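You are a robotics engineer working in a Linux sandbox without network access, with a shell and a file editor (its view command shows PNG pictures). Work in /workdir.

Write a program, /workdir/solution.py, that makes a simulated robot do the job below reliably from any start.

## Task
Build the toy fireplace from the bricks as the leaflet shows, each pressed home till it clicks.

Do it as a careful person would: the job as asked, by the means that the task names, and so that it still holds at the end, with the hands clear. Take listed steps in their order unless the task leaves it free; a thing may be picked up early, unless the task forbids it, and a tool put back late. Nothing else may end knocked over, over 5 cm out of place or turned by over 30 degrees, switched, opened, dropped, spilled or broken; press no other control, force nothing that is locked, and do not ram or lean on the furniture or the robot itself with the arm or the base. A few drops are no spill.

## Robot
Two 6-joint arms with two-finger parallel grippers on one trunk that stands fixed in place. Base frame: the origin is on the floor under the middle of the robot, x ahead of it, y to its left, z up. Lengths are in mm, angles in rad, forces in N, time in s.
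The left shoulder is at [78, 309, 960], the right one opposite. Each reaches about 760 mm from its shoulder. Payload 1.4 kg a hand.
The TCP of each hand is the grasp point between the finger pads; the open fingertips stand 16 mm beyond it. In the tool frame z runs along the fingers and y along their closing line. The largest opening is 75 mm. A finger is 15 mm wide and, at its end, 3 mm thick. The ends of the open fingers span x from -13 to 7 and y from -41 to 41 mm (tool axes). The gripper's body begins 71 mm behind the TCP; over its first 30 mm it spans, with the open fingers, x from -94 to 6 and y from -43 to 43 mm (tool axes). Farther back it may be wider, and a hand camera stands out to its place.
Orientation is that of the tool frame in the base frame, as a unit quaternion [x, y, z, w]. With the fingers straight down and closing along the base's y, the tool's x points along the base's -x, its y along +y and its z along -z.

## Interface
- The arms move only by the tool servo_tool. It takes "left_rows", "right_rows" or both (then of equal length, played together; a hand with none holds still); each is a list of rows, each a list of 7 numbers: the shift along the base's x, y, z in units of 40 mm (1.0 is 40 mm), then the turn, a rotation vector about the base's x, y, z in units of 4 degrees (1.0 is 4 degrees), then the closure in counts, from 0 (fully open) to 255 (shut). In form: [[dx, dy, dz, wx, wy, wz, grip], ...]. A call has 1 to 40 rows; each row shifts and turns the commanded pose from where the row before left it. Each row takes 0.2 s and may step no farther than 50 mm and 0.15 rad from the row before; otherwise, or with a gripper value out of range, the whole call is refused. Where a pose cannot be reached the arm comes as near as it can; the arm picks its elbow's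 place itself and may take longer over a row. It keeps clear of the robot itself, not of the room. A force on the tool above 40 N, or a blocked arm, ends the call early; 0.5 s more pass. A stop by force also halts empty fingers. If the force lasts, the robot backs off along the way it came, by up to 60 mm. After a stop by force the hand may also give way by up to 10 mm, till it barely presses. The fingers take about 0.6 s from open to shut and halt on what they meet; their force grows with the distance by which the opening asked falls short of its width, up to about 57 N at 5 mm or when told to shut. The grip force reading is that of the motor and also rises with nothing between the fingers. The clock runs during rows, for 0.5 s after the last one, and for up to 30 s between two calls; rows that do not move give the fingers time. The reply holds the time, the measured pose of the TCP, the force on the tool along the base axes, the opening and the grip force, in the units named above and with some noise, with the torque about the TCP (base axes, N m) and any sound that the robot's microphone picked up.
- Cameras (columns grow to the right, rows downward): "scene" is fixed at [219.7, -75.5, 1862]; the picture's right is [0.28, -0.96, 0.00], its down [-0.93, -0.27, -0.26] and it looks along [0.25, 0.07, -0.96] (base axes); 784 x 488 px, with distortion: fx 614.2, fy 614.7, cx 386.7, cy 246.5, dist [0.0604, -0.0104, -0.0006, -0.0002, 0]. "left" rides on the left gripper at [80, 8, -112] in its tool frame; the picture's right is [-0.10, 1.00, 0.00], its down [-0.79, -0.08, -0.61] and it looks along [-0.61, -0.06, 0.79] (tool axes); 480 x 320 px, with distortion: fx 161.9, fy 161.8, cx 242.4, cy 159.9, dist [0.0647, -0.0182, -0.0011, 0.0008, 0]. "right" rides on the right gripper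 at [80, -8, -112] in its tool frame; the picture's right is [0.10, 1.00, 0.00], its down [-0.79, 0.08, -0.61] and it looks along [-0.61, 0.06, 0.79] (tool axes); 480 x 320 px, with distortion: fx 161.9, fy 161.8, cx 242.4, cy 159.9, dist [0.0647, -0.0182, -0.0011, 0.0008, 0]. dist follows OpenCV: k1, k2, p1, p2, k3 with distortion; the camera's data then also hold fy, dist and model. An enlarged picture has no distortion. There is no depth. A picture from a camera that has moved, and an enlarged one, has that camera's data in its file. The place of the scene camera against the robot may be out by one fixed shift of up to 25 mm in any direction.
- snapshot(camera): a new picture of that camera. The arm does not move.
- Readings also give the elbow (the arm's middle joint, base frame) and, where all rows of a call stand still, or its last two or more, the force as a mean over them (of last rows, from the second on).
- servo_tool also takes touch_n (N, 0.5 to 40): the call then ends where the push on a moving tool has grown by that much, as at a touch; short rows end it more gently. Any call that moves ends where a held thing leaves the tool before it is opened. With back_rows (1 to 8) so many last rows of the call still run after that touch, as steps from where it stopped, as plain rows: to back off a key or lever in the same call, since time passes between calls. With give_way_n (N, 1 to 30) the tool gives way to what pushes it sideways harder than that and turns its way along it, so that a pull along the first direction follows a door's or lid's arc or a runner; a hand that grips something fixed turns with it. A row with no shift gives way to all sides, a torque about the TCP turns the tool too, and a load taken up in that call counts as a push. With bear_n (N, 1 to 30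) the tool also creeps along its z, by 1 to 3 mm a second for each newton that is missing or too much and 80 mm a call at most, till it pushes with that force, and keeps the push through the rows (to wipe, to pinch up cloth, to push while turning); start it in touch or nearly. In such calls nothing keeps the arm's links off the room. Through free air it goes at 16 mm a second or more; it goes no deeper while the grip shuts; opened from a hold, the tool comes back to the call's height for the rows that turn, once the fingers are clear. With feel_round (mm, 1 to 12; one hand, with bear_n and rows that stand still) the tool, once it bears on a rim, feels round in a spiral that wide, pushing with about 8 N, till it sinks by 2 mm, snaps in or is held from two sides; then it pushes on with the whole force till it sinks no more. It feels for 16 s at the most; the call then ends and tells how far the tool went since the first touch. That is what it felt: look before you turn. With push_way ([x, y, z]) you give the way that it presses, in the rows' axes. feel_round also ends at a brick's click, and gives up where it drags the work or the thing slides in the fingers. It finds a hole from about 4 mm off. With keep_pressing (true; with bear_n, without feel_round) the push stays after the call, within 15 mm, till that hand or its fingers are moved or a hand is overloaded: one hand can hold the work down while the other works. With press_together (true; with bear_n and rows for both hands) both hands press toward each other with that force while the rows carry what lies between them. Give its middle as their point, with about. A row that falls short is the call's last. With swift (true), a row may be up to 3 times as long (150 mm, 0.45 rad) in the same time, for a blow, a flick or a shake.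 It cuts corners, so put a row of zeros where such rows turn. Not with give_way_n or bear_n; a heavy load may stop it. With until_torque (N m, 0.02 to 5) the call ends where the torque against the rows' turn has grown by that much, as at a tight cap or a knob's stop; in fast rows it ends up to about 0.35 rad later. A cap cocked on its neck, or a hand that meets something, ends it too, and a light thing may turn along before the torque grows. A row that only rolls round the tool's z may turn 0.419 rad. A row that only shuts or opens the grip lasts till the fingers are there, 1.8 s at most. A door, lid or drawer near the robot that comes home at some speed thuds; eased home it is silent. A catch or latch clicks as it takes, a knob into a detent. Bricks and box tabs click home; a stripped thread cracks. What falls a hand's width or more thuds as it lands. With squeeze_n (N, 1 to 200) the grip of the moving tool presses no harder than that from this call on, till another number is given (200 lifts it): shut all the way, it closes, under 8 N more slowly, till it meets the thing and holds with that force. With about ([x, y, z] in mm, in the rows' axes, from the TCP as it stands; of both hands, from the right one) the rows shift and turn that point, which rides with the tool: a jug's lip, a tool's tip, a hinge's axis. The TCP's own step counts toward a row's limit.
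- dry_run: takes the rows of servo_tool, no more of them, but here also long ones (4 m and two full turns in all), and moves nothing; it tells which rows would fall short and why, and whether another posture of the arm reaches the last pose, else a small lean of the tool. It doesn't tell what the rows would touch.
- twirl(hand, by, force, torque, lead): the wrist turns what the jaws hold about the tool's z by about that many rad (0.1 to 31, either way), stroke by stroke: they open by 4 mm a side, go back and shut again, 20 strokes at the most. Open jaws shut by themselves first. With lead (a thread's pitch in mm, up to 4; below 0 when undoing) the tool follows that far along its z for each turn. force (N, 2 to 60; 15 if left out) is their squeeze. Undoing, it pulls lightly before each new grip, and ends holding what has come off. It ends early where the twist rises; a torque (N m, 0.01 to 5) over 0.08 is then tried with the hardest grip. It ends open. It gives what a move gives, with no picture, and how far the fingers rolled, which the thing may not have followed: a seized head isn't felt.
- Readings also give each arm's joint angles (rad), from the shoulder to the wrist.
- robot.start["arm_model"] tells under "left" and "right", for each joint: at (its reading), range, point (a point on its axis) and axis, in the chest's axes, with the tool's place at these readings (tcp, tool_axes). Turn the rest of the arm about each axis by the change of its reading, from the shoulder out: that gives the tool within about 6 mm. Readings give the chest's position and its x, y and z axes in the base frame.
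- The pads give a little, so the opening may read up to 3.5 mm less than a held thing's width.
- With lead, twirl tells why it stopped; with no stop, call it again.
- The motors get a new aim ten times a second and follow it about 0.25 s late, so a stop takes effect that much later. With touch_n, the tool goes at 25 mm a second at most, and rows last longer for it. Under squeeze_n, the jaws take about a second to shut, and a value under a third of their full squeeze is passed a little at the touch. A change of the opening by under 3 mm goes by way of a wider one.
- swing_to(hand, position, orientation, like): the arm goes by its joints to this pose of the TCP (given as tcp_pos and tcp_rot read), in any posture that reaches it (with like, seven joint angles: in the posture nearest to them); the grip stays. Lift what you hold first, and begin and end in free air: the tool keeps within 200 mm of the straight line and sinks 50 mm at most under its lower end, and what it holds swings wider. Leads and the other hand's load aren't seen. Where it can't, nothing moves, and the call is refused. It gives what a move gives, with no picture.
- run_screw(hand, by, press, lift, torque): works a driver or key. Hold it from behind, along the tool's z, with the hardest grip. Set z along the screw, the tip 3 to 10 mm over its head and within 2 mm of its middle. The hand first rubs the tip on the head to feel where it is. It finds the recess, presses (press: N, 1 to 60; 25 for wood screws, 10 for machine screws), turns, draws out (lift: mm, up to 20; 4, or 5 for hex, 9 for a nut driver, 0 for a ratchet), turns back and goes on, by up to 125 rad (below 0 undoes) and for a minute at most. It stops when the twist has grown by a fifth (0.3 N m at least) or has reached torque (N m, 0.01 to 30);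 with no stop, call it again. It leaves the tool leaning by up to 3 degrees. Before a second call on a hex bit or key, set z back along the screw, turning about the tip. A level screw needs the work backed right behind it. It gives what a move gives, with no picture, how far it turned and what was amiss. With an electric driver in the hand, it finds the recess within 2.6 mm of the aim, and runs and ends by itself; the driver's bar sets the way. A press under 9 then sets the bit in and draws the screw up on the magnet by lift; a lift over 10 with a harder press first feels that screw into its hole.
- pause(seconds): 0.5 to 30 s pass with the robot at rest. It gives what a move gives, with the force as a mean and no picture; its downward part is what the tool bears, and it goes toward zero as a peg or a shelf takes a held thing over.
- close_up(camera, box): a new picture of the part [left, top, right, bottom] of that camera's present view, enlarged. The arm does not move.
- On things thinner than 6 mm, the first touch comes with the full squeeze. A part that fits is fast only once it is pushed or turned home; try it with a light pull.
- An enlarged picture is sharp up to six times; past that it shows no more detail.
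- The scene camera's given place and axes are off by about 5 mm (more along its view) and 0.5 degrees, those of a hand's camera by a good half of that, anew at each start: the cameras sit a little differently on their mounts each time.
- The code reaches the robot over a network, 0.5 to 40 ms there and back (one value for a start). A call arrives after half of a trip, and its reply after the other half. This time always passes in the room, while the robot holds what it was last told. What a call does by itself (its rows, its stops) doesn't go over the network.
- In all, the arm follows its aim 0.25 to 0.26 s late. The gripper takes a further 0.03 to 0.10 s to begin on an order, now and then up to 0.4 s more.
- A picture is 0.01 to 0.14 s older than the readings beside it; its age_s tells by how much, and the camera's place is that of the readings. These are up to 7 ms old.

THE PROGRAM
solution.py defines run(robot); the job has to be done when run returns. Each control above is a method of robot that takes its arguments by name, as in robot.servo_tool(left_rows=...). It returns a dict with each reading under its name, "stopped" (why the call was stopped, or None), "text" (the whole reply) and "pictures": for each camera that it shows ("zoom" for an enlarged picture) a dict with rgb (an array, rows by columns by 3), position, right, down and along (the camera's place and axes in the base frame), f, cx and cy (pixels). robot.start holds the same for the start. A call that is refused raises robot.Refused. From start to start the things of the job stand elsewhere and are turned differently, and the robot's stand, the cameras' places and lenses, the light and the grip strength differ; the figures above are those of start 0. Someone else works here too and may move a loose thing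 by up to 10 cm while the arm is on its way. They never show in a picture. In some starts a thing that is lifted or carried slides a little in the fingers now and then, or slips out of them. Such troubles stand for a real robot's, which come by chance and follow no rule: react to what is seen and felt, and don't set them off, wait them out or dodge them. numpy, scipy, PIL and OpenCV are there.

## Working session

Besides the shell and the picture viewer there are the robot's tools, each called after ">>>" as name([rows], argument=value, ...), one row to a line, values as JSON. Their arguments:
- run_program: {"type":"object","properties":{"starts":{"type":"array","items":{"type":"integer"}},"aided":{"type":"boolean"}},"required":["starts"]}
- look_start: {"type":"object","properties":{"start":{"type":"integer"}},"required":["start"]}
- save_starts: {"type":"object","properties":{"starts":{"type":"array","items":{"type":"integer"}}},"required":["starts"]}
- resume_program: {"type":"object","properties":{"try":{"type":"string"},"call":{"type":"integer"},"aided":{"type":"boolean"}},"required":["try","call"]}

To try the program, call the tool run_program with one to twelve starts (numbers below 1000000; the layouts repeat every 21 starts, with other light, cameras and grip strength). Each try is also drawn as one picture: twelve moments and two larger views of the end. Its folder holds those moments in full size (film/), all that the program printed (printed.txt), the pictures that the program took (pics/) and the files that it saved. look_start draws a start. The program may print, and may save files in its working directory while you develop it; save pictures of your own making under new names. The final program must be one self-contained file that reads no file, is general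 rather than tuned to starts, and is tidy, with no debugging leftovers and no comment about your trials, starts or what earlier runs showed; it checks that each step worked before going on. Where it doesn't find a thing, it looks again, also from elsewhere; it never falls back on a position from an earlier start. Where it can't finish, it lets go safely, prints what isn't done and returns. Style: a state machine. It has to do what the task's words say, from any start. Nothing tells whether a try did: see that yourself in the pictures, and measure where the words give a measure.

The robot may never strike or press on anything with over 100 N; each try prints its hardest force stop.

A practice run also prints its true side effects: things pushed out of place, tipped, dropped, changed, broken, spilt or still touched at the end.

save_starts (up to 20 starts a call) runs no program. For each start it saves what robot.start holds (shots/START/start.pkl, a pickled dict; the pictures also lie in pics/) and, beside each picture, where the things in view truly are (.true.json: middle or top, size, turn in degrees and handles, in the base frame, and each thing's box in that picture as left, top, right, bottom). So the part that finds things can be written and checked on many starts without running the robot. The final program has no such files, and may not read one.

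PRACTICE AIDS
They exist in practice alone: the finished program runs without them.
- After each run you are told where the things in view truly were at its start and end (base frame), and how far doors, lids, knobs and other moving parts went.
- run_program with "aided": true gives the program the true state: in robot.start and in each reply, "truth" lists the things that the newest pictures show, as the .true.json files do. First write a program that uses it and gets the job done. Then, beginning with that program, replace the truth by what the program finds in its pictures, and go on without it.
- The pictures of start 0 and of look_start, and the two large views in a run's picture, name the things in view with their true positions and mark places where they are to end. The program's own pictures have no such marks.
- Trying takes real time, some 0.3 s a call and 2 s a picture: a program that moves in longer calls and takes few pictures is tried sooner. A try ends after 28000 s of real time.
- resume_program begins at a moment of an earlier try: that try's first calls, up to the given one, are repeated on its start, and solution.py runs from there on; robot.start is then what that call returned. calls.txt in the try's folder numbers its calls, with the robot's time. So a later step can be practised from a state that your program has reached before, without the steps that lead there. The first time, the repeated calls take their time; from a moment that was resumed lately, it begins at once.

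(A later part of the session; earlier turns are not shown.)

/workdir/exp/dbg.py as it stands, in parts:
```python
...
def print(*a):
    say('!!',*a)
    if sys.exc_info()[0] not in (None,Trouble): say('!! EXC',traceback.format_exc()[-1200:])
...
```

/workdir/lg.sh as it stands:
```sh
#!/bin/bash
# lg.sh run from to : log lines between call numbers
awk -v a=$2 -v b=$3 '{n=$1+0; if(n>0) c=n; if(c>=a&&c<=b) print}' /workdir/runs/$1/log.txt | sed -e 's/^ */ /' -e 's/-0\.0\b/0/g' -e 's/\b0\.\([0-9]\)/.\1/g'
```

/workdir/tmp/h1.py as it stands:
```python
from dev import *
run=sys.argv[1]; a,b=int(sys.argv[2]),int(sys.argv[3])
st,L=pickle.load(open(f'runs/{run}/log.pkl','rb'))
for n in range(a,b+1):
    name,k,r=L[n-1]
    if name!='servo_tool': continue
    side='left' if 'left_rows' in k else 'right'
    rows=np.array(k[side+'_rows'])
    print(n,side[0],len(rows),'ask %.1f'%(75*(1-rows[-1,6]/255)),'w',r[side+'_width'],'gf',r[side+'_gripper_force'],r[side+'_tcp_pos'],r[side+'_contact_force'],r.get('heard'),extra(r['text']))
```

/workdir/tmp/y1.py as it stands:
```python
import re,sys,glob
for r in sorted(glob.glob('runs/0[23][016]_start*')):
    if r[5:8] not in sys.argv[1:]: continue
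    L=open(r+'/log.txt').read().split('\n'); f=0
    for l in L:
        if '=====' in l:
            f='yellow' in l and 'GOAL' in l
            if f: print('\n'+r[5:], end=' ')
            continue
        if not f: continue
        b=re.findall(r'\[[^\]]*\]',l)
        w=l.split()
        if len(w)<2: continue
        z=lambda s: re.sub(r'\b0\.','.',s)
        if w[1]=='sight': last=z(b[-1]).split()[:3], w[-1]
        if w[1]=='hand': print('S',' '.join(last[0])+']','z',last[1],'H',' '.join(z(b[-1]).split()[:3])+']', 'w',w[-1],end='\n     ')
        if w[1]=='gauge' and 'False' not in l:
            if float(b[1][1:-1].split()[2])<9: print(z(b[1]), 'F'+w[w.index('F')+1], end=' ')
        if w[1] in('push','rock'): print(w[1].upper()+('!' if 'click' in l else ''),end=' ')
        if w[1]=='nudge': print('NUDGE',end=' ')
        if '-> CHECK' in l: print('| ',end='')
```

```bash
cd /workdir && cat dev.py | head -60; cat pics.py; cat exp/dbg.py | sed -n 1,200p | grep -n "gauge" ; sed -n 175,260p src/c_vision.py
```

```text
import sys; sys.path.insert(0,'/workdir')
from lib import *
import lib
import pickle,time,types,json,glob,os
exec(open('/workdir/exp/rec.py').read())
def load(run):
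    st,L=pickle.load(open(f'/workdir/runs/{run}/log.pkl','rb'))
    fs=sorted([f for f in glob.glob(f'/workdir/runs/{run}/pics/*.png') if not os.path.basename(f).startswith('000')],key=lambda f:int(os.path.basename(f).split('_')[0]))
    i=0
    for n,k,r in L:
        for c,p in (r.get('pictures') or {}).items():
            p['file']=fs[i] if i<len(fs) else None; i+=1
    if i!=len(fs): print('pictures',i,'files',len(fs))
    return st,L
def getpic(r):
    p=list(r['pictures'].values())[0]
    return Picture(dict(p,rgb=cv2.imread(p['file'])[:,:,::-1]))
def survey(run):
    st,L=load(run); o=pickle.load(open(f'/workdir/runs/{run}/out.pkl','rb'))
    A={h:Arm(types.SimpleNamespace(start=st),h,[]) for h in ('left','right')}
    for h,a in A.items(): a.errors,a.eye=o['arms'][h]; a.width=46
    V=[]
    for d in o['pics']:
        p=getpic(L[d['call']][2]); a=A[d['side']]; V.append((d,p,a.camera_at(p.read@inv(a.mount)),a.screens()))
    return A,o['B'],V,st
def ids(run):
    st,L=load(run); S,I=pickle.load(open(f'/workdir/runs/{run}/snap.pkl','rb'))
    return {n:(getpic(L[n-1][2]),cam,[Solid(*s) for s in sc],col,place) for n,cam,sc,col,place in I}
def sheet(ims,cols,name='a'):
    ims=list(ims)
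    while len(ims)%cols: ims.append(ims[0]*0)
    cv2.imwrite(f'/workdir/tmp/{name}.png',np.vstack([np.hstack(ims[i:i+cols]) for i in range(0,len(ims),cols)]))
def label(im,t): im=np.ascontiguousarray(im); cv2.putText(im,t,(3,14),0,.5,(0,255,255),1); return im
def drops(run):
    st,L=load(run); S,D,T,off=pickle.load(open(f'/workdir/runs/{run}/drop.pkl','rb'))
    for d in D: d['pic']=getpic(L[d['n']-1][2]); d['screens']=[Solid(*s) for s in d['screens']]
    return S,D,T,off,st
@functools.lru_cache(None)
def snaps(run):
    return pickle.load(open(f'/workdir/runs/{run}/log.pkl','rb'))[0],pickle.load(open(f'/workdir/runs/{run}/snap.pkl','rb'))[0]
def site_of(st,S):
    A=[Arm(types.SimpleNamespace(start=st),h,[]) for h in ('right','left')]
    for a in A: a.errors,a.eye,a.table_colour,a.opening=S['arms'][a.side]
    s=Site(A,S['plate']); s.table=Table(S['level']); s.table.top=np.unpackbits(S['top']).reshape(s.table.top.shape); s.table.outline(S['plate'])
    s.built=[GOALS[k] for k in S['built']]; s.loose=[Piece(KINDS[k],p,lean_of(p)>.01 or p[2,3]>S['level']+5) for k,p in S['loose']]
    return s
import sys; sys.path.insert(0,'/workdir')
from dev import *
st,L=load(sys.argv[1])
sheet([label(cv2.resize(getpic(L[int(n)-1][2]).rgb[:,:,::-1],(600,400)),n) for n in sys.argv[2:]],3)
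49:hook(Builder,'gauge',lambda b,r,*a,**k: say('   ',N(),'gauge',shot('gauge',3),r is not None and f1(r,2),f1(tw(inv(b.base)@b.move.arm.tool@b.move.held@inv(b.move.target))[3:]),'F %.0f'%b.move.arm.force[2],f1(tw(b.base)[[0,1,2]]),'%.1f'%(yaw_of(b.base)/DEG),*(['H',f1(tw(b.move.grasp.tool@b.move.held))] if b.move.holding else [])))
        ends = (level + np.array([0, STUD_HEIGHT - 0.2]) - points[:, 2:]) / (rays[:, 2:] + 1e-9)
        first, last = np.sort(np.clip(ends, 0, 1)).T
        near = np.flatnonzero((first < last) & (points[:, 2] > level - 25))
        run, to = rays[near, None, :2], row[:, :2] - points[near, None, :2]
        along = np.clip(dot(to, run) / np.maximum(dot(run, run), 1e-9), first[near, None], last[near, None])
        hidden[near] |= (norm(to - along[..., None] * run) < STUD_RADIUS - 0.1).any(1)
    return hidden


def fingertip_edges(side, width):
    """The outline of the end of one finger as the hand's camera sees it, in the tool frame."""
    strokes = [((6, 2.9, 14.5), (6, 7.6, -11.5), 1.0), ((6, 0.7, 16), (6, 2.2, 16), 0.1),
               ((5, 0, 16.3), (-6, 0, 16.3), 0.5)]
    place = lambda p: np.array([p[0], side * (width / 2 + p[1]), p[2]])
    return np.vstack([line_samples(place(a), place(b), spacing) for a, b, spacing in strokes])


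def find_fingers(picture, mount, width):
    """The camera's true pose on the hand, from where it sees the fingertips; None if they are not plain."""
    T, rows, sums = inv(mount), [], []
    for side in (-1, 1):
        outline = Outline(picture, fingertip_edges(side, width))
        tip = np.array([6, side * (width / 2 + 1.5), 16])
        ray = unit(carry(outline.search(T, 9, 0.2)[0], tip))
        across = np.eye(3) - np.outer(ray, ray)
        rows.append(across)
        sums.append(-across @ T[:3, :3] @ tip)
    T = pose(np.linalg.lstsq(np.vstack(rows), np.concatenate(sums), rcond=None)[0], T[:3, :3])
    outline = Outline(picture, np.vstack([fingertip_edges(side, width) for side in (-1, 1)]))
    T = outline.refine(T, (5, 3, 2, 2), (3, 3, 3, 0.003, 1e-4, 0.003))
    if outline.support(T).mean() > 0.6 and norm(inv(T)[:3, 3] - mount[:3, 3]) < 14:
        return inv(T)
    return None


def green_mask(rgb):
    r, g, b = np.moveaxis(cv2.GaussianBlur(rgb, (0, 0), 1).astype(np.float32), 2, 0)
    mask = ((g > 1.25 * r + 3) & (g > 1.3 * b + 3) & (g * g > 2.2 * r * b)).astype(np.uint8)
    return cv2.morphologyEx(mask, cv2.MORPH_CLOSE, np.ones((3, 3)))


def on_level(picture, camera, pixels, z):
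    """Where the rays through the pixels meet the level z."""
    rays = picture.rays(pixels) @ camera[:3, :3].T
    return camera[:3, 3] + rays * ((z - camera[2, 3]) / np.minimum(rays[..., 2:], -1e-3))


def find_base(picture, camera, screens):
    """The bare base plate's pose in the camera's frame, from its colour and corners; None if not seen."""
    count, labels, stats, _ = cv2.connectedComponentsWithStats(green_mask(picture.rgb))
    level = camera[2, 3] - 300
    corners = np.c_[np.array([(-1, -1), (1, -1), (1, 1), (-1, 1)]) * (BASE.half + 1), np.full(4, 4.0)]
    for label in 1 + np.argsort(-stats[1:, cv2.CC_STAT_AREA])[:2]:
        hull = cv2.convexHull(cv2.findNonZero((labels == label).astype(np.uint8)))
        if len(hull) < 5:
            continue
        flat = on_level(picture, camera, hull[:, 0], level)[:, :2].astype(np.float32)
        middle, size, angle = cv2.minAreaRect(flat)
        if not 1.25 * min(size) < max(size) < 2.2 * min(size):
            continue
        T = inv(camera) @ shift(*middle, level) @ turn(z=(angle + 90 * (size[0] < size[1])) * DEG)
        T[:3, 3] *= (2 * BASE.half.sum() + 4) / sum(size)
        T = T @ shift(z=-4)
        quad = cv2.approxPolyN(hull.astype(np.float32), 4).reshape(-1, 2).astype(float)
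        drawn = picture.project(carry(T, corners))
        quad = min((np.roll(quad[::way], k, 0) for k in range(4) for way in (1, -1)),
                   key=lambda q: norm(q - drawn).sum())
        _, spin, place = cv2.solvePnP(corners, quad, picture.lens, None, to_twist(T)[3:].copy(), T[:3, 3].copy(), True)
        for T in (from_twist(np.r_[place.ravel(), spin.ravel()]), T):
            fit = fit_parts(picture, alone(BASE), T, screens, 5, (30, 30, 30, 0.3, 0.3, 0.3), (7, 6, 5, 4))
            if fit.quality > 0.7 and lean_of(camera @ fit.T) < 12 * DEG:
                return fit.T
    return None


class Fit:
    def __init__(self, T, outline):
        self.T, self.outline = T, outline
        self.support = outline.support(T) if len(outline) > 20 else np.zeros(len(outline))
        self.quality = self.support.mean() if len(outline) > 20 else 0.0


def fit_parts(picture, parts, T, screens, span, spread, reaches=(5, 4), turns=(0,), axes=(0, 1, 5), count=1):
    """Searches round the pose T, then refines the best finds; gives the one the picture bears out best."""
    outline = trace(picture, parts, T, screens)
    if len(outline) <= 20:
```

```bash
cd /workdir && cat > tmp/crop.py <<'E'
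import sys,cv2,numpy as np
fs=sys.argv[1:]
out=[]
for f in fs:
    im=cv2.imread(f); h,w=im.shape[:2]
    c=im[int(h*.48):, int(w*.33):int(w*.68)]
    out.append(cv2.resize(c,(760,int(760*c.shape[0]/c.shape[1])),interpolation=cv2.INTER_CUBIC))
print(im.shape)
cv2.imwrite('tmp/a.png',np.hstack(out))
E
./py tmp/crop.py runs/030_start37/0730_gauge.jpg runs/030_start47/0760_gauge.jpg
```

```text
(480, 720, 3)
```

View /workdir/tmp/a.png

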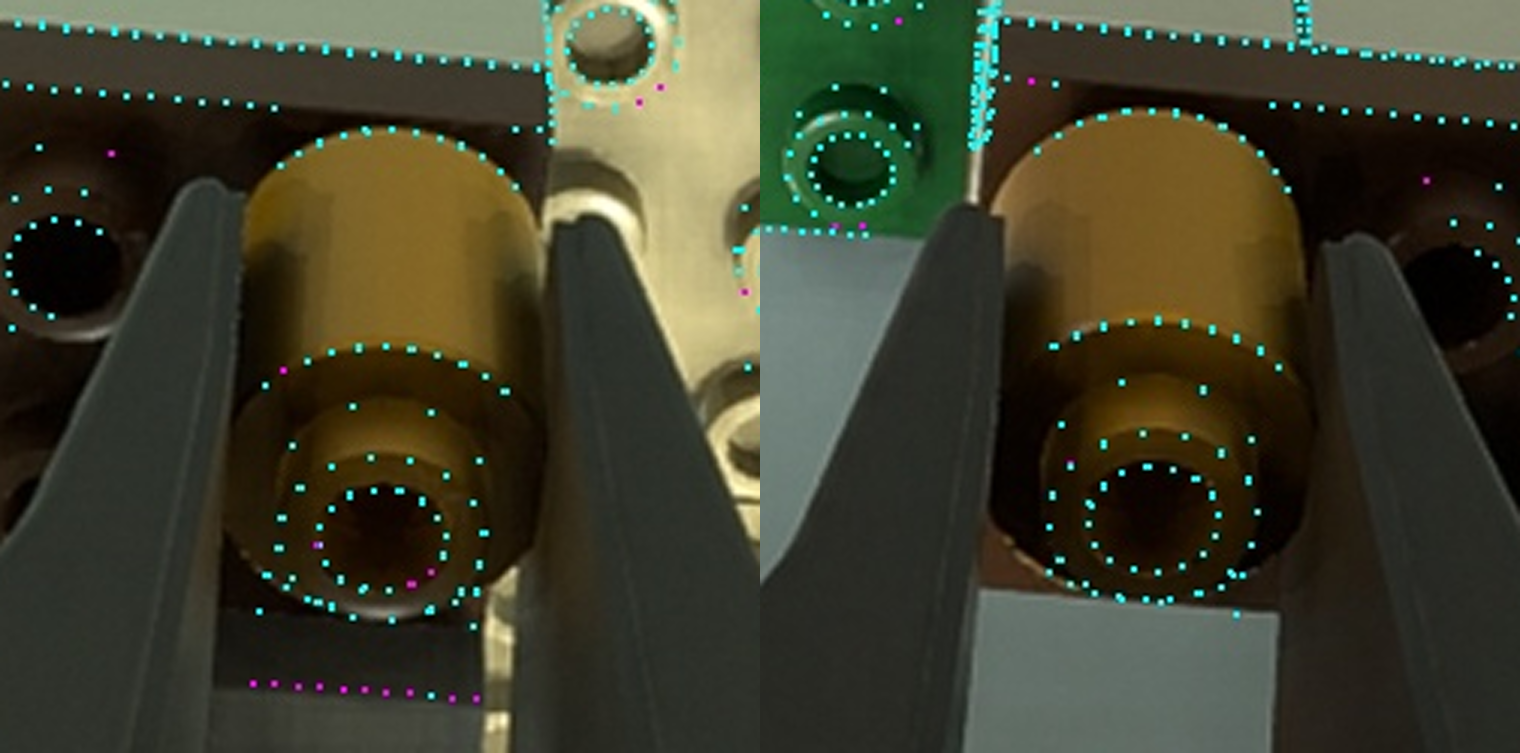

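```bash
cd /workdir && sed -i "s/runs\/0\[23\]\[016\]_start\*/runs\/0*_start*/" tmp/y1.py && ./py tmp/y1.py 018 019 020 021 | grep -B1 -E "PUSH |ROCK "; cat st.py; ./st.py 030 | cut -c1-700
```

```text
018_start13 S [.6 -.7 -.5] z -0.4 H [-.4 -.1 .2] w 14.2
     [.47 1.74 7.30] F0 [.16 -.80 5.50] F-1 [.03 -.16 2.74] F2 PUSH [.07 -.16 2.65] F8 NUDGE [-1.06 -.55 2.30] F4 NUDGE [.74 3.45 -3.37] F-1 PUSH! | [.00 -.64 .78] F-0 
--
018_start19 S [.4 1.4 -1.2] z 0.5 H [1.1 -.3 -1.2] w 14.4
     [-.19 -.25 6.72] F2 [1.42 -2.26 .80] F2 PUSH [1.92 -2.09 .25] F6 ROCK [2.29 -1.90 .20] F6 | [-.44 -5.60 -.80] F-1 
--
020_start5 S [-.8 .7 .5] z -0.5 H [.4 .1 -.5] w 14.2
     [-.62 .90 7.21] F2 [-.05 1.78 3.22] F4 NUDGE [-.07 .55 3.92] F4 PUSH [-.02 .53 3.91] F14 NUDGE [.12 -.25 .09] F1 | [.31 -.85 2.10] F-2 
--
021_start38 S [-.2 -1.0 -1.0] z 1.2 H [-.5 .0 .8] w 14.5
     [.77 -.58 5.31] F1 [1.82 .74 3.79] F4 NUDGE [.50 .29 3.95] F3 PUSH [.39 .29 3.99] F8 NUDGE [-.82 -.96 4.74] F4 NUDGE [-.59 -.19 4.43] F4 PUSH [-.59 -.00 4.25] F8 NUDGE [-.68 -.75 4.56] F6 PUSH! | [-1.31 -.12 2.94] F-2 
#!/usr/bin/env python3
# st.py RUNPREFIX : per-try statistics from log.txt
import sys,glob,re
for d in sorted(glob.glob('/workdir/runs/%s*'%sys.argv[1])):
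    try: L=open(d+'/log.txt').read().split('\n')
    except Exception: print(d,'no log'); continue
    segs=[];cur=None
    for l in L:
        if l.startswith('====='):
            w=l.split(); cur=dict(n=w[1],name=w[2][:3]+('' if 'GOAL' in l else '~'),ev=''); segs.append(cur)
        elif cur is not None:
            if ' nudge ' in l: cur['ev']+='n'
            elif re.search(r'\d push ',l): cur['ev']+='P' if l.rstrip().endswith("'click']") else 'p'
            elif re.search(r'\d rock ',l): cur['ev']+='R' if l.rstrip().endswith("'click']") else 'r'
            elif '-> PRESS' in l: cur['ev']+='|'
            elif '-> RETAKE' in l: cur['ev']+='X'
            elif 'RAKE ->' in l: cur['ev']+='K'
            elif 'DRAG ->' in l: cur['ev']+='D'
            elif l.startswith('!!') and 'is built' not in l: cur['ev']+='!'
            if 'play' in l and 'pop' in l: cur['ev']+='O'
            if 'play' in l and 'thud' in l: cur['ev']+='T'
    print(d.split('/')[-1],' '.join('%s:%s'%(s['name'],s['ev']) for s in segs))
    n=0
    for l in L:
        m=re.match(r'\s*(\d+) ',l)
        if m: n=m.group(1)
        if l.startswith('!!') or 'Traceback' in l: print('     ',n,l[:150])
030_start20 whi~: bro~: bla:nP bla:P ora:pR bei:n|P bei~: bei:|nP red:nnP red:nnOpOR red:nP red~: red:nP whi~: whi:nnP whi:P whi~: whi:P bro:P bro:P gre:pR gre~: gre:OpR yel~: yel:nP yel~: yel:nP gre:P
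      744 !! The fireplace is built.
030_start32 gre~:D bla:nP bla:nP ora~: ora:P bei:|P bei:|P red:OpR red:pR red:P red:nP whi:pnP whi:P whi:P bro:P bro:P gre:P gre~: gre:P yel:nP gre:P yel:P
      637 !! The fireplace is built.
030_start33 gre~:D gre~:D whi~:K bla:P bla~: bla:nP ora~: ora:pOR bei:n|nP bei~: bei:n|nP red:P red:P red:P red:nnP whi:P whi~: whi:P whi~: whi:P bro:P bro~: bro:P gre:pOr| gre~: gre:nnOpR gre:P yel:nn yel~: yel:P
      761 !! The fireplace is built.
030_start34 gre~:D gre~:D bei~:K bei~: bla:P bla:P ora:P bei:|P bei~: bei:nnn|nP red:P red~: red:P red~: red:pnP red~: red:P whi:nP whi:P whi~: whi:P bro:P bro:P gre:pOr| gre~: gre:pR gre:P yel:nP yel:P
      738 !! The fireplace is built.
030_start35 gre~:D bla:P bla:P ora:OP bei:|P bei:|nP red:P red:P red~: red:nP red:P whi:P whi:P whi:P bro:P bro:nnP gre:pR gre:pR yel:P yel:P gre:P
      611 !! The fireplace is built.
030_start36 gre~: gre~:D bla:P bla:P ora:P bei:|P bei:|nP red:P red:nP red:P red~: red:P whi:npnP whi:nP whi:P bro~: bro:P bro~: bro:nP gre:P gre~: gre:npr| yel:P yel~: yel:nnpnpnnP gre:OOpOR
      712 !! The fireplace is built.
030_start37 whi~: gre~:D red~:K bla:P bla:P ora~: ora:P bei:|P bei~: bei:! bei:|P red:OP red~: red:P red~: red:nP red~: red:P whi:nP whi:nP whi~: whi:P bro~: bro:nP bro~: bro:P gre:P gre:P yel:P yel~: yel:pnpr!|!|!|!X!|!|!|! yel~:K!
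      252 !! PICK: the beige 2x3 plate is not where it was
      734 !! CHECK: the yellow round brick is not seen at its place
      738 !! PRESS: the yellow round brick is not seen at its place
      742 !! PRESS: the yellow round brick is not seen at its place
      746 !! PRESS: the yellow round brick is not seen at its place
      754 !! RETAKE: an opening of 0 mm does not fit the yellow round brick
      758 !! PRESS: the yellow round brick is not seen at its place
      762 !! PRESS: the yellow round brick is not seen at its place
      766 !! PRESS: the yellow round brick is not seen at its place
      789 !! RAKE: the yellow round brick is not where it was
030_start39 bla:P bla~: bla:nP ora~: ora:P bei:|P bei:n|P red:nnP red:P red:P red:npnP whi:P whi:P whi:nnP bro:pnpnpnP bro:P gre:P gre~: gre:pR gre:P yel:P yel:P
      652 !! The fireplace is built.
030_start40 red~: bla~:K! bla~:K bla~: bei~:K bla:nnP bla:nP ora:nnnnpR bei:|P bei~: bei:n|P red:P red:P red:P red:P whi:P whi~: whi:P whi:P bro:P bro:nP gre~: gre:P gre~: gre:pR yel:P gre~: gre:nP yel:P
      110 !! RAKE: the black 1x4 brick is not where it was
      742 !! The fireplace is built.
030_start42 gre~:D bei~:K ora~:K bla:P bla~: bla:nP ora~: ora:pR bei:|P bei~: bei:|nP red:P red:P red~: red:nP red~: red:nP whi:nP whi~: whi:P whi~: whi:P bro~: bro:P bro~: bro:nP gre:nP gre:npR gre:nOpR yel~: yel:P yel~: yel:P
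      783 !! The fireplace is built.
030_start46 bla:P bla:P ora~: ora:!!!!!!!!!
      151 !! PICK: the right arm fell short
      153 !! RECOVER: the right arm fell short
      155 !! RECOVER: the right arm fell short
      157 !! RECOVER: the right arm fell short
      159 !! RECOVER: the right arm fell short
      161 !! RECOVER: the right arm fell short
      163 !! RECOVER: the right arm fell short
      165 !! RECOVER: the right arm fell short
      167 !! RECOVER: the right arm fell short
030_start47 gre~:D bla:P bla:P ora:nP bei:|P bei~: bei:|nP red:! red:P red~: red:P red~: red:P red~: red:nP whi:nP whi~: whi:nP whi~: whi:P bro~: bro:P bro~: bro:P gre~: gre:P gre:PO|P gre:P yel:P yel~: yel:pr!|!|!|!X!|!|np!|!
      267 !! PICK: the red 2x2 brick is not where it was
      764 !! CHECK: the yellow round brick is not seen at its place
      768 !! PRESS: the yellow round brick is not seen at its place
      772 !! PRESS: the yellow round brick is not seen at its place
      776 !! PRESS: the yellow round brick is not seen at its place
      786 !! RETAKE: the yellow round brick is not seen at its place
      791 !! PRESS: the yellow round brick is not seen at its place
      805 !! PRESS: the yellow round brick is not seen at its place
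      809 !! PRESS: the yellow round brick is not seen at its place
```

```bash
cd /workdir && ./lg.sh 030_start46 128 175 | cut -c1-200; ./py tmp/h1.py 030_start46 150 170 | cut -c1-200
```

```text
 129 gauge [.91 .79 .80] [-.82 .96 8.52] [.2 -.4 .2] F 2 [401.4 10.5 741.2] -3.6 H [-.5 .4 .6 .6 -.5 .2]
 131 gauge [.90 .82] [.77 .35 2.91] [-.3 .0 .1] F 3 [401.2 10.5 740.6] -3.6 H [-.7 .4 .7 .5 -.5 .2]
 132 push 2 ['click']
 135 SEAT -> CHECK
 136 gauge [.90 .86 .87] [1.11 .25 -.74] [-.2 -.5 -.1] F -1 [401.5 11.3 741.9] -3.5
 136 CHECK -> CHOOSE
 136 CHOOSE -> PICK
 ===== 2 orange sloped brick right spin 0 tilt -10 [.0 .0 10.7] [256 -335 -6] [260 -300 -105]
 138 sight [.84] [-.9 -2.5 33.7 -.6 -.2 -.2] z -1.6
 140 sight [.81] [-.4 -.9 17.1 -.1 -.1 -.3] z -1.1
 142 sight [.82] [.2 -.5 .2 -.1 -.1 -.3] z -1.5
 144 PICK -> SET_DOWN
 146 hand [.80] [-.3 .3 -.2 .4 -.4 -.4] w 30.3
 150 sight [.84] [2.0 -.7 31.8 -.2 .5 -.4] z -.7
 150 SET_DOWN -> CHOOSE
 150 CHOOSE -> PICK
 ===== 2 orange sloped brick right spin 180 tilt 20 [6.0 0 11.9] [261 -298 -104] GOAL
 play 151 right ["right hand out of reach, approached as far as the arm can: row 13 (row 13: the arm would meet the robot's body; short by 1.0 mm and .087 rad)"]
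 151 PICK -> None
 !! PICK: the right arm fell short
 play 153 right ["right hand out of reach, approached as far as the arm can: row 1 (row 1: the arm would meet the robot's body; short by 4.0 mm and .0 rad)"]
 153 RECOVER -> None
 !! RECOVER: the right arm fell short
 play 155 right ["right hand out of reach, approached as far as the arm can: row 1 (row 1: the arm would meet the robot's body; short by 4.0 mm and .0 rad)"]
 155 RECOVER -> None
 !! RECOVER: the right arm fell short
 play 157 right ["right hand out of reach, approached as far as the arm can: row 1 (row 1: the arm would meet the robot's body; short by 3.0 mm and .0 rad)"]
 157 RECOVER -> None
 !! RECOVER: the right arm fell short
 play 159 right ["right hand out of reach, approached as far as the arm can: row 1 (row 1: the arm would meet the robot's body; short by 4.0 mm and .0 rad)"]
 159 RECOVER -> None
 !! RECOVER: the right arm fell short
 play 161 right ["right hand out of reach, approached as far as the arm can: row 1 (row 1: the arm would meet the robot's body; short by 4.0 mm and .0 rad)"]
 161 RECOVER -> None
 !! RECOVER: the right arm fell short
 play 163 right ["right hand out of reach, approached as far as the arm can: row 1 (row 1: the arm would meet the robot's body; short by 5.0 mm and .0 rad)"]
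 163 RECOVER -> None
 !! RECOVER: the right arm fell short
 play 165 right ["right hand out of reach, approached as far as the arm can: row 1 (row 1: the arm would meet the robot's body; short by 5.0 mm and .0 rad)"]
 165 RECOVER -> None
 !! RECOVER: the right arm fell short
 play 167 right ["right hand out of reach, approached as far as the arm can: row 1 (row 1: the arm would meet the robot's body; short by 5.0 mm and .0 rad)"]
 167 RECOVER -> None
 !! RECOVER: the right arm fell short
 play 169 right ["right hand out of reach, approached as far as the arm can: row 1 (row 1: the arm would meet the robot's body; short by 5.0 mm and .0 rad)"]
 169 RECOVER -> None
151 r 29 ask 49.6 w 49.3 gf 0.0 [222.1, -301.2, 805.7] [2.5, -1.5, -0.5] None ["right hand out of reach, approached as far as the arm can: row 13 (row 13: the arm would meet the robot's body; short by
152 r 3 ask 49.6 w 49.3 gf 0.0 [221.7, -301.4, 805.6] [1.6, -1.0, -1.2] None []
153 r 7 ask 49.6 w 49.3 gf 0.0 [221.7, -301.4, 805.6] [2.0, -1.0, -0.3] None ["right hand out of reach, approached as far as the arm can: row 1 (row 1: the arm would meet the robot's body; short by 4.
154 r 3 ask 49.6 w 49.3 gf 0.2 [221.7, -301.4, 805.6] [1.8, -0.9, -1.0] None []
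155 r 7 ask 49.6 w 49.3 gf 0.1 [221.7, -301.4, 805.6] [2.4, -0.4, -0.7] None ["right hand out of reach, approached as far as the arm can: row 1 (row 1: the arm would meet the robot's body; short by 4.
156 r 3 ask 49.6 w 49.3 gf 0.1 [221.7, -301.4, 805.6] [0.8, -1.0, -0.6] None []
157 r 7 ask 49.6 w 49.3 gf 0.1 [221.6, -301.4, 805.6] [1.5, -0.7, -0.2] None ["right hand out of reach, approached as far as the arm can: row 1 (row 1: the arm would meet the robot's body; short by 3.
158 r 3 ask 49.6 w 49.3 gf 0.0 [221.6, -301.4, 805.6] [1.6, -0.9, -0.6] None []
159 r 7 ask 49.6 w 49.3 gf 0.2 [221.6, -301.4, 805.6] [0.8, -1.0, -0.3] None ["right hand out of reach, approached as far as the arm can: row 1 (row 1: the arm would meet the robot's body; short by 4.
160 r 3 ask 49.6 w 49.3 gf 0.1 [221.6, -301.4, 805.6] [1.2, -1.0, -0.7] None []
161 r 7 ask 49.6 w 49.3 gf 0.1 [221.6, -301.4, 805.6] [1.5, -0.9, -0.5] None ["right hand out of reach, approached as far as the arm can: row 1 (row 1: the arm would meet the robot's body; short by 4.
162 r 3 ask 49.6 w 49.3 gf 0.1 [221.6, -301.4, 805.6] [0.3, -0.1, 0.3] None []
163 r 7 ask 49.6 w 49.3 gf 0.1 [221.6, -301.4, 805.6] [0.8, -0.9, -0.1] None ["right hand out of reach, approached as far as the arm can: row 1 (row 1: the arm would meet the robot's body; short by 5.
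164 r 3 ask 49.6 w 49.3 gf 0.0 [221.6, -301.3, 805.6] [1.1, -0.1, 0.4] None []
165 r 7 ask 49.6 w 49.3 gf 0.2 [221.6, -301.3, 805.6] [0.3, -0.2, -0.3] None ["right hand out of reach, approached as far as the arm can: row 1 (row 1: the arm would meet the robot's body; short by 5.
166 r 3 ask 49.6 w 49.3 gf 0.1 [221.6, -301.3, 805.6] [2.0, -0.3, -0.7] None []
167 r 7 ask 49.6 w 49.3 gf 0.1 [221.6, -301.3, 805.6] [1.2, 0.0, -0.5] None ["right hand out of reach, approached as far as the arm can: row 1 (row 1: the arm would meet the robot's body; short by 5.0
168 r 3 ask 49.6 w 49.3 gf 0.0 [221.6, -301.3, 805.6] [0.7, 1.1, -0.1] None []
169 r 7 ask 49.6 w 49.3 gf 0.0 [221.6, -301.3, 805.6] [1.6, 0.1, -1.3] None ["right hand out of reach, approached as far as the arm can: row 1 (row 1: the arm would meet the robot's body; short by 5.0Traceback (most recent call last):
  File "/workdir/tmp/h1.py", line 5, in <module>
    name,k,r=L[n-1]
             ~^^^^^
IndexError: list index out of range
```

```bash
cd /workdir && sed -n 1,330p src/f_plan.py
```

```text
# ---------------------------------------------------------------- planning

LEAD_IN = 3.2
HOVER = 32.0
NEVER = 1e6
TRUNK_FRONT = 150.0


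class Grasp:
    """The hand's pose on a brick. It is tilted about the closing line, toward the camera's side if positive."""

    def __init__(self, spin, tilt, place, width, cost=0.0, firm=True):
        self.spin, self.tilt, self.width, self.firm = spin, tilt, width, firm
        self.cost = cost + (tilt / 30) ** 2
        self.tool = (shift(*place) @ turn(z=spin * DEG) @ shift(z=7 * abs(np.sin(tilt * DEG)))
                     @ turn(y=-tilt * DEG) @ FINGERS_DOWN @ shift(z=-TIP))


@functools.lru_cache(None)
def grasps_of(shape):
    """The ways to hold an upright brick by its sides, without those that its symmetry repeats.

    A hold by the ends of a long brick, or by the low front of a sloped one, does for shifting it but is not firm.
    """
    found = []
    for spin, tilt in itertools.product(range(0, round(shape.period / DEG), 90), (0, 10, -10, 20, -20, 30, 40)):
        width = 2 * shape.half[1 - spin // 90 % 2]
        by_front = shape.form == "slope" and spin % 180 > 0
        heights = ((3.0, 0),) if shape.height == PLATE or by_front else ((9.5, 0), (12.8, 0.8))
        offsets = (0, 3.5, -3.5) if shape is WHITE else (0, 6, -6)
        if shape.form == "round":
            heights, offsets = ((9.5, 0),), (-1.5,)
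        if width < 50 and not by_front:
            for offset, (height, cost) in itertools.product(offsets, heights):
                place = carry(turn(z=spin * DEG), (offset, 0, height))
                found.append(Grasp(spin, tilt, place, width, cost + abs(offset) / 20))
        elif width < WIDEST - 10:
            found.append(Grasp(spin, tilt, UP * heights[0][0], width, 2, firm=False))
    return found


def freehand(tool, width, cost=0.0):
    """A grasp with any pose of the hand."""
    grasp = Grasp(0, 0, (0, 0, 0), width, cost)
    grasp.tool = tool
    return grasp


def pinch_points(shape):
    """The middles, closing lines and widths at which the fingers get two opposite faces of a brick."""
    inside = lambda points: np.min([solid.gap(points) for solid in shape.solids], 0).max() < 0
    ends = np.clip(shape.half - 8, 0, None)
    for closing, (width, end) in zip((np.eye(4), turn(z=np.pi / 2)), zip(2 * shape.half[::-1], ends)):
        pads = np.c_[COMPASS[:, 0] * 2, np.full(4, width / 2 - 0.8), COMPASS[:, 1] * 2.5]
        for along, height in itertools.product({-end, 0, end}, {PLATE / 2, shape.height / 2, shape.height - PLATE / 2}):
            T = closing @ shift(along, 0, height)
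            if width < WIDEST - 10 and inside(carry(T, np.vstack([pads, -pads]))):
                yield T, width
    for x, y, _ in shape.studs if shape.form in ("slope", "arch") else ():
        if inside(np.array([(x, y, 1)])):
            yield shift(x, y, (shape.height + STUD_HEIGHT) / 2) @ turn(x=np.pi / 2), shape.height + STUD_HEIGHT


@functools.lru_cache(None)
def holds_of(shape):
    """The ways to hold a brick from any side. Those in which the pads cover little of it cost more."""
    found, spots = [], np.array([(x, 0, z) for z in np.arange(TIP - 1, -10, -2) for x in np.arange(5.5, z - 23, -2)])
    for (T, width), tilt, flip in itertools.product(pinch_points(shape), range(0, 360, 10), (0, np.pi)):
        tool = T @ turn(y=tilt * DEG) @ turn(z=flip) @ shift(z=2 - TIP)
        pads = [carry(tool, spots + (0, side * (width / 2 - STUD_HEIGHT - 0.5), 0)) for side in (-1, 1)]
        cover = min(np.sum(np.min([solid.gap(pad) for solid in shape.solids], 0) < 0) for pad in pads)
        if cover > 8 and carry(inv(tool), shape.corners)[:, 2].min() > -30:
            found.append(freehand(tool, width, 40 / cover + width / 40))
    return found


def settled(shape, downs):
    """How far from upright (rad) a brick comes to rest when it is let go with these directions of its own downward."""
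    corners = shape.hull.corners - shape.middle
    for _ in range(50):
        pivots = corners[(downs @ corners.T).argmax(-1)]
        downs = unit(downs - 2 * DEG * unit(pivots - downs * dot(pivots, downs)[..., None]))
    return np.arccos(-downs[..., 2])


@functools.lru_cache(None)
def releases_of(shape, grasp):
    """The best attitudes in which a hand can leave a brick on the table, each after a cost for how it will lie."""
    tools = np.array([turn(x=lean * DEG) @ turn(y=-tilt * DEG) @ FINGERS_DOWN for tilt in range(-60, 71, 10)
                      for lean in (0, 45, -45, 55, -55)[:5 if abs(tilt) < 30 else 1]])
    places = tools @ inv(grasp.tool)
    feet = lowest(places, shape.hull.corners)
    drops = np.clip(feet - lowest(tools, hand_corners(grasp.width + 12)) + 1, 0, None)
    places[:, :3, 3] = -places[:, :3, :3] @ shape.middle
    places[:, 2, 3] += drops - lowest(places, shape.hull.corners)
    downs = -places[:, 2, :3]
    rests = settled(shape, unit(downs + 0.17 * np.vstack([np.eye(3), -np.eye(3)])[:, None])).mean(0)
    costs = 8 * rests + 4 * np.abs(rests - np.arccos(-downs[:, 2].clip(-1, 1))) + drops / 3 + 3 * (1 + tools[:, 2, 2])
    return [(costs[k], places[k]) for k in np.argsort(costs) if drops[k] < 10][:6]


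def on_tiptoe(spin, tilt, place, width, cost):
    """A grasp in which the lowest parts of the fingertips, rather than their middles, are at the place."""
    return Grasp(spin, tilt, place + carry(turn(z=spin * DEG), (4.5 * np.sign(tilt), 0, 0)), width, cost)


@functools.lru_cache(None)
def presses_of(shape):
    """The ways to stand the fingertips on a brick's studs, each with the point that they bear on."""
    found, tops = [], shape.studs + UP * STUD_HEIGHT
    for spin, tilt in itertools.product(range(0, 360, 15 if shape.form == "round" else 90), (0, 10, -10, 20, 30)):
        across = tops[:, spin // 90 % 2]
        rows = [tops[across == line] for line in np.unique(across)]
        width = {1: 0, 3: 2 * PITCH - 3}.get(len(rows[0]), PITCH - 3)
        for studs in rows + [tops] * (tilt == 0 and len(rows) % 2 == 0):
            found.append((on_tiptoe(spin, tilt, studs.mean(0), width, 0.5 * (width == 0)), studs.mean(0)))
    return found


STUD_GRIPS = [on_tiptoe(spin, tilt, (x, y, PLATE + 0.6), PITCH + 2 * STUD_RADIUS, np.hypot(x, y) / 60)
              for spin in range(0, 360, 90) for tilt in (0, 10, 20, 30, 40)
              for x, y in (itertools.product((-56, -24, 24, 56), (-32, 0, 32)) if spin % 180 == 0
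                           else itertools.product((-64, -32, 0, 32, 64), (-40, -8, 8, 40)))]


@functools.lru_cache(None)
def neighbours_of(goal, built):
    """Points on all that stands higher than the studs which a brick goes onto."""
    points = skin_of(parts_of(built))
    return points[points[:, 2] > goal.place[2, 3] + STUD_HEIGHT + 0.5]


@functools.lru_cache(None)
def berth_of(goal, built):
    """The sidestep that keeps a brick farthest from its neighbours on its way down, and the gap that it leaves."""
    points, options = neighbours_of(goal, built), []
    for step in 2.8 * np.array(list(itertools.product((0, 1, -1), (0, 1, -1), (0,)))):
        beside = np.abs(carry(inv(shift(*step) @ goal.place), points)[:, :2]) - goal.shape.half
        options.append((step, beside.max(1).min(initial=3.2)))
    return max(options, key=lambda option: option[1] - 0.1 * norm(option[0]))


def headroom(goal, built):
    """How high over its goal a brick is clear of all that is built."""
    top = max(place[2, 3] + shape.height for shape, place in parts_of(built)) + STUD_HEIGHT
    return top + 14 - goal.place[2, 3]


def blindness(shape, place, tool, things):
    """A cost for how much the things hide a brick from the camera of a hand at this pose."""
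    view = shift(*-carry(tool, (80, 0, -112)))
    tops = carry(view @ place, (shape.studs[:, None] + COMPASS * 6).reshape(-1, 3) + UP * STUD_HEIGHT)
    return 12 * np.any([kind.hull.moved(view @ T).hides(tops, -0.5) for kind, T in things], 0).mean()


@functools.lru_cache(None)
def fittings(goal, built):
    """The holds with which the hand fits in at a goal: grasps, the brick's poses, openings to let go, and costs."""
    points, (sidestep, berth), found = neighbours_of(goal, built), berth_of(goal, built), []
    for grasp, twin in itertools.product(grasps_of(goal.shape), goal.shape.twins):
        tool, options = shift(z=LEAD_IN * (goal.shape is HEARTH)) @ goal.place @ twin @ grasp.tool, []
        for spare, cost in ((9, 0), (5, 0.7)) if grasp.firm and grasp.tilt <= 30 else ():
            gap = min(clearance(tool, (grasp.width, grasp.width + spare), points, 0),
                      clearance(shift(*sidestep + 9 * UP) @ tool, (grasp.width,), points, 0))
            options += [(cost + max(0, 5 - gap) ** 2 / 5, grasp.width + spare)] * int(gap > 1.4)
        if options:
            cost, release = min(options)
            cost += 5 * (berth < 2) + grasp.cost + (grasp.tilt / 20) ** 2
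            for drop in (0, BRICK) if goal.shape is CANDLE else (0,):
                cost += blindness(goal.shape, shift(z=-drop) @ goal.place, tool, parts_of(built))
            found.append((grasp, goal.place @ twin, release, cost))
    return sorted(found, key=lambda item: item[-1])


def fits_in(move, built):
    """Whether the hand, as it now holds the piece, has room to set it on its studs and to open."""
    tool = shift(z=LEAD_IN) @ move.target @ inv(move.held)
    return clearance(tool, (move.grasp.width, move.release), neighbours_of(move.goal, built), 0) > 0.3


def strain(arm, tools, rise=HOVER):
    """The cost of reaching each pose from above; it grows toward the ends of the arm's reach, and where it failed."""
    room = np.minimum(arm.room(tools), arm.room(shift(z=rise) @ tools))
    rear = (tools[..., 0, :3] @ np.vstack([PALM.corners, BOOM.corners]).T).min(-1) + tools[..., 0, 3]
    usable = (room > 0.05) & (tools[..., 1, 3] * arm.outward > -150) & (rear > TRUNK_FRONT)
    misses = sum(((tools[..., :3, :3] * missed[:3, :3]).sum((-1, -2)) > 2.7)
                 & (norm(tools[..., :2, 3] - missed[:2, 3]) < 30) for missed in arm.missed)
    return np.where(usable, np.clip(0.2 - room, 0, 1) * 5 + 2.0 * misses ** 2, NEVER)


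def at_spots(spots, yaws):
    poses = np.tile(np.array([turn(z=yaw) for yaw in yaws]), (len(spots), 1, 1, 1))
    poses[..., :3, 3] = spots[:, None]
    return poses


class Move:
    """One arm takes a piece from its pose to a target; with a goal, that target is on the base plate."""

    def __init__(self, arm, piece, grasp, start, opening, target, release, goal=None):
        self.arm, self.piece, self.grasp, self.start, self.opening = arm, piece, grasp, start, opening
        self.target, self.release, self.goal = target, release, goal
        self.held, self.holding, self.placed, self.attitude = None, False, False, np.eye(4)
        self.carrier, self.flush, self.chances, self.cocked = arm, False, 7, np.zeros(2)


class Site:
    """What is known of the table, the base plate and the bricks, and the moves that this allows."""

    def __init__(self, arms, base):
        self.arms, self.table, self.plate = arms, Table(base[2, 3]), Piece(BASE, base)
        self.built, self.loose, self.lost, self.doubts = [], [], [], []
        self.dice = np.random.default_rng(1)

    def model(self):
        return [(shape, self.plate.place @ place) for shape, place in parts_of(self.built)]

    def when_needed(self, kind):
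        """The site as it will be when the last brick of this kind is fetched."""
        site, last = copy.copy(self), max(k for k, goal in enumerate(GOALS) if goal.shape is kind)
        site.built = list(dict.fromkeys(self.built + GOALS[:last]))
        site.loose = [piece for piece in self.loose if any(goal.shape is piece.shape for goal in GOALS[last:])]
        return site

    def things(self, but=None):
        loose = [(piece.shape, piece.place) for piece in self.loose if piece is not but]
        return loose if but is self.plate else self.model() + loose

    def in_sight(self, piece, tool):
        """Whether the camera of a hand at this pose sees all of the loose piece past the model."""
        return not blindness(piece.shape, shift(z=-piece.shape.height) @ piece.place, tool, self.model()[1:])

    def obstacles(self, but=None):
        fence = self.table.fence
        if but and but.fallen:
            fence = fence[norm(fence - but.middle) > 60]
        return np.vstack([skin_of(self.things(but)), fence])

    def first_hit(self, eye, spot):
        """Where a brick would lie, on the model or on the table, that the eye sees in front of a spot of the table."""
        line = eye + np.outer(np.linspace(0, 1, 100), spot - eye)
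        inside = np.any([shape.hull.gap(carry(inv(place), line)) < 0 for shape, place in self.model()], 0)
        height = line[inside, 2].max(initial=spot[2]) + 11
        return line[np.abs(line[:, 2] - height).argmin()]

    def topmost(self):
        """The bricks of the model that bear no other."""
        def bears(goal, other):
            studs = carry(inv(other.place) @ goal.place, goal.shape.studs)
            return other.shape.hull.gap(studs + UP).min() < 0

        return [goal for goal in self.built if not any(bears(goal, other) for other in self.built if other is not goal)]

    def loose_for(self, goal):
        return [piece for piece in self.loose if piece.shape is goal.shape and not piece.fallen]

    def spare(self, kind):
        """How many more loose bricks of this kind are known than are still needed."""
        needed = [goal.shape for goal in GOALS if goal not in self.built]
        return sum(piece.shape is kind for piece in self.loose) - needed.count(kind)

    def missing(self):
        return [kind for kind in KINDS if self.spare(kind) < 0]

    def enter(self, piece):
        skin = carry(piece.place, piece.shape.skin)
        self.loose = [other for other in self.loose if other.shape.hull.gap(carry(inv(other.place), skin)).min() > -2]
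        self.loose.append(piece)
        self.doubts = [doubt for doubt in self.doubts if norm(doubt - piece.middle) > 30]

    def doubt(self, place):
        """Notes a place for a closer look, unless a known brick accounts for it."""
        if all(norm(place - other) > 30 for other in self.doubts + [piece.middle for piece in self.loose]):
            self.doubts.append(place)

    def lose(self, piece):
        if piece in self.loose:
            self.loose.remove(piece)
        self.lost.append(piece)

    def leads(self):
        """The places where a missing brick may lie, the likeliest first."""
        last_seen = [np.r_[piece.middle[:2], self.table.level] for piece in self.lost if self.spare(piece.shape) < 0]
        return (self.doubts + last_seen)[::-1]

    def outlook(self, bases):
        """For poses of the base plate, the cost of building the rest there, and the goal to go on with at the first."""
        @functools.lru_cache(None)
        def cost(goal, built):
            best, tried = np.full(len(bases), NEVER), set()
            for grasp, place, _, own in fittings(goal, built):
                kind = grasp.tilt, round(yaw_of(place @ turn(z=grasp.spin * DEG)) / (45 * DEG))
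                todo = best > own
                if kind not in tried and todo.any():
                    tried.add(kind)
                    reach = np.min([strain(arm, bases[todo] @ (place @ grasp.tool), headroom(goal, built))
                                    for arm in self.arms], 0)
                    best[todo] = np.minimum(best[todo], own + reach)
            return best

        total, next_goal, built = 0, None, frozenset(self.built)
        for step in LEAFLET:
            orders = list(itertools.permutations([goal for goal in step if goal not in built]))
            if orders[0]:
                costs = np.array([sum(cost(goal, built.union(order[:k])) for k, goal in enumerate(order))
                                  for order in orders])
                total, next_goal = total + costs.min(0), next_goal or orders[costs[:, 0].argmin()][0]
            built = built.union(step)
        return total, next_goal

    def picks(self, pieces, onward):
        """The ways to take up one of the pieces, cheapest first, given the onward cost for each arm and grasp."""
        options = []
        for piece, ((arm, grasp), later) in itertools.product(pieces, onward.items()):
            starts = piece.place @ piece.shape.twins
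            costs = strain(arm, starts @ grasp.tool) + grasp.cost + later + piece.failures
            options += [(cost, arm, piece, grasp, start) for cost, start in zip(costs, starts) if cost < NEVER]
        points = {piece: self.obstacles(piece) for piece in pieces}
        for cost, arm, piece, grasp, start in sorted(options, key=lambda option: option[0])[:400]:
            for spare, margin in ((18, 4), (10, 2)) if self.in_sight(piece, start @ grasp.tool) else ():
                opening = min(grasp.width + spare, WIDEST)
                if clearance(start @ grasp.tool, (grasp.width, opening), points[piece], self.table.level) > margin:
                    yield cost, Move(arm, piece, grasp, start, opening, None, min(grasp.width + 12, WIDEST))
                    break

    def at_hand(self, piece):
        return any(self.picks([piece], dict.fromkeys(itertools.product(self.arms, grasps_of(piece.shape)), 0)))

    def shut_off(self, piece):
```

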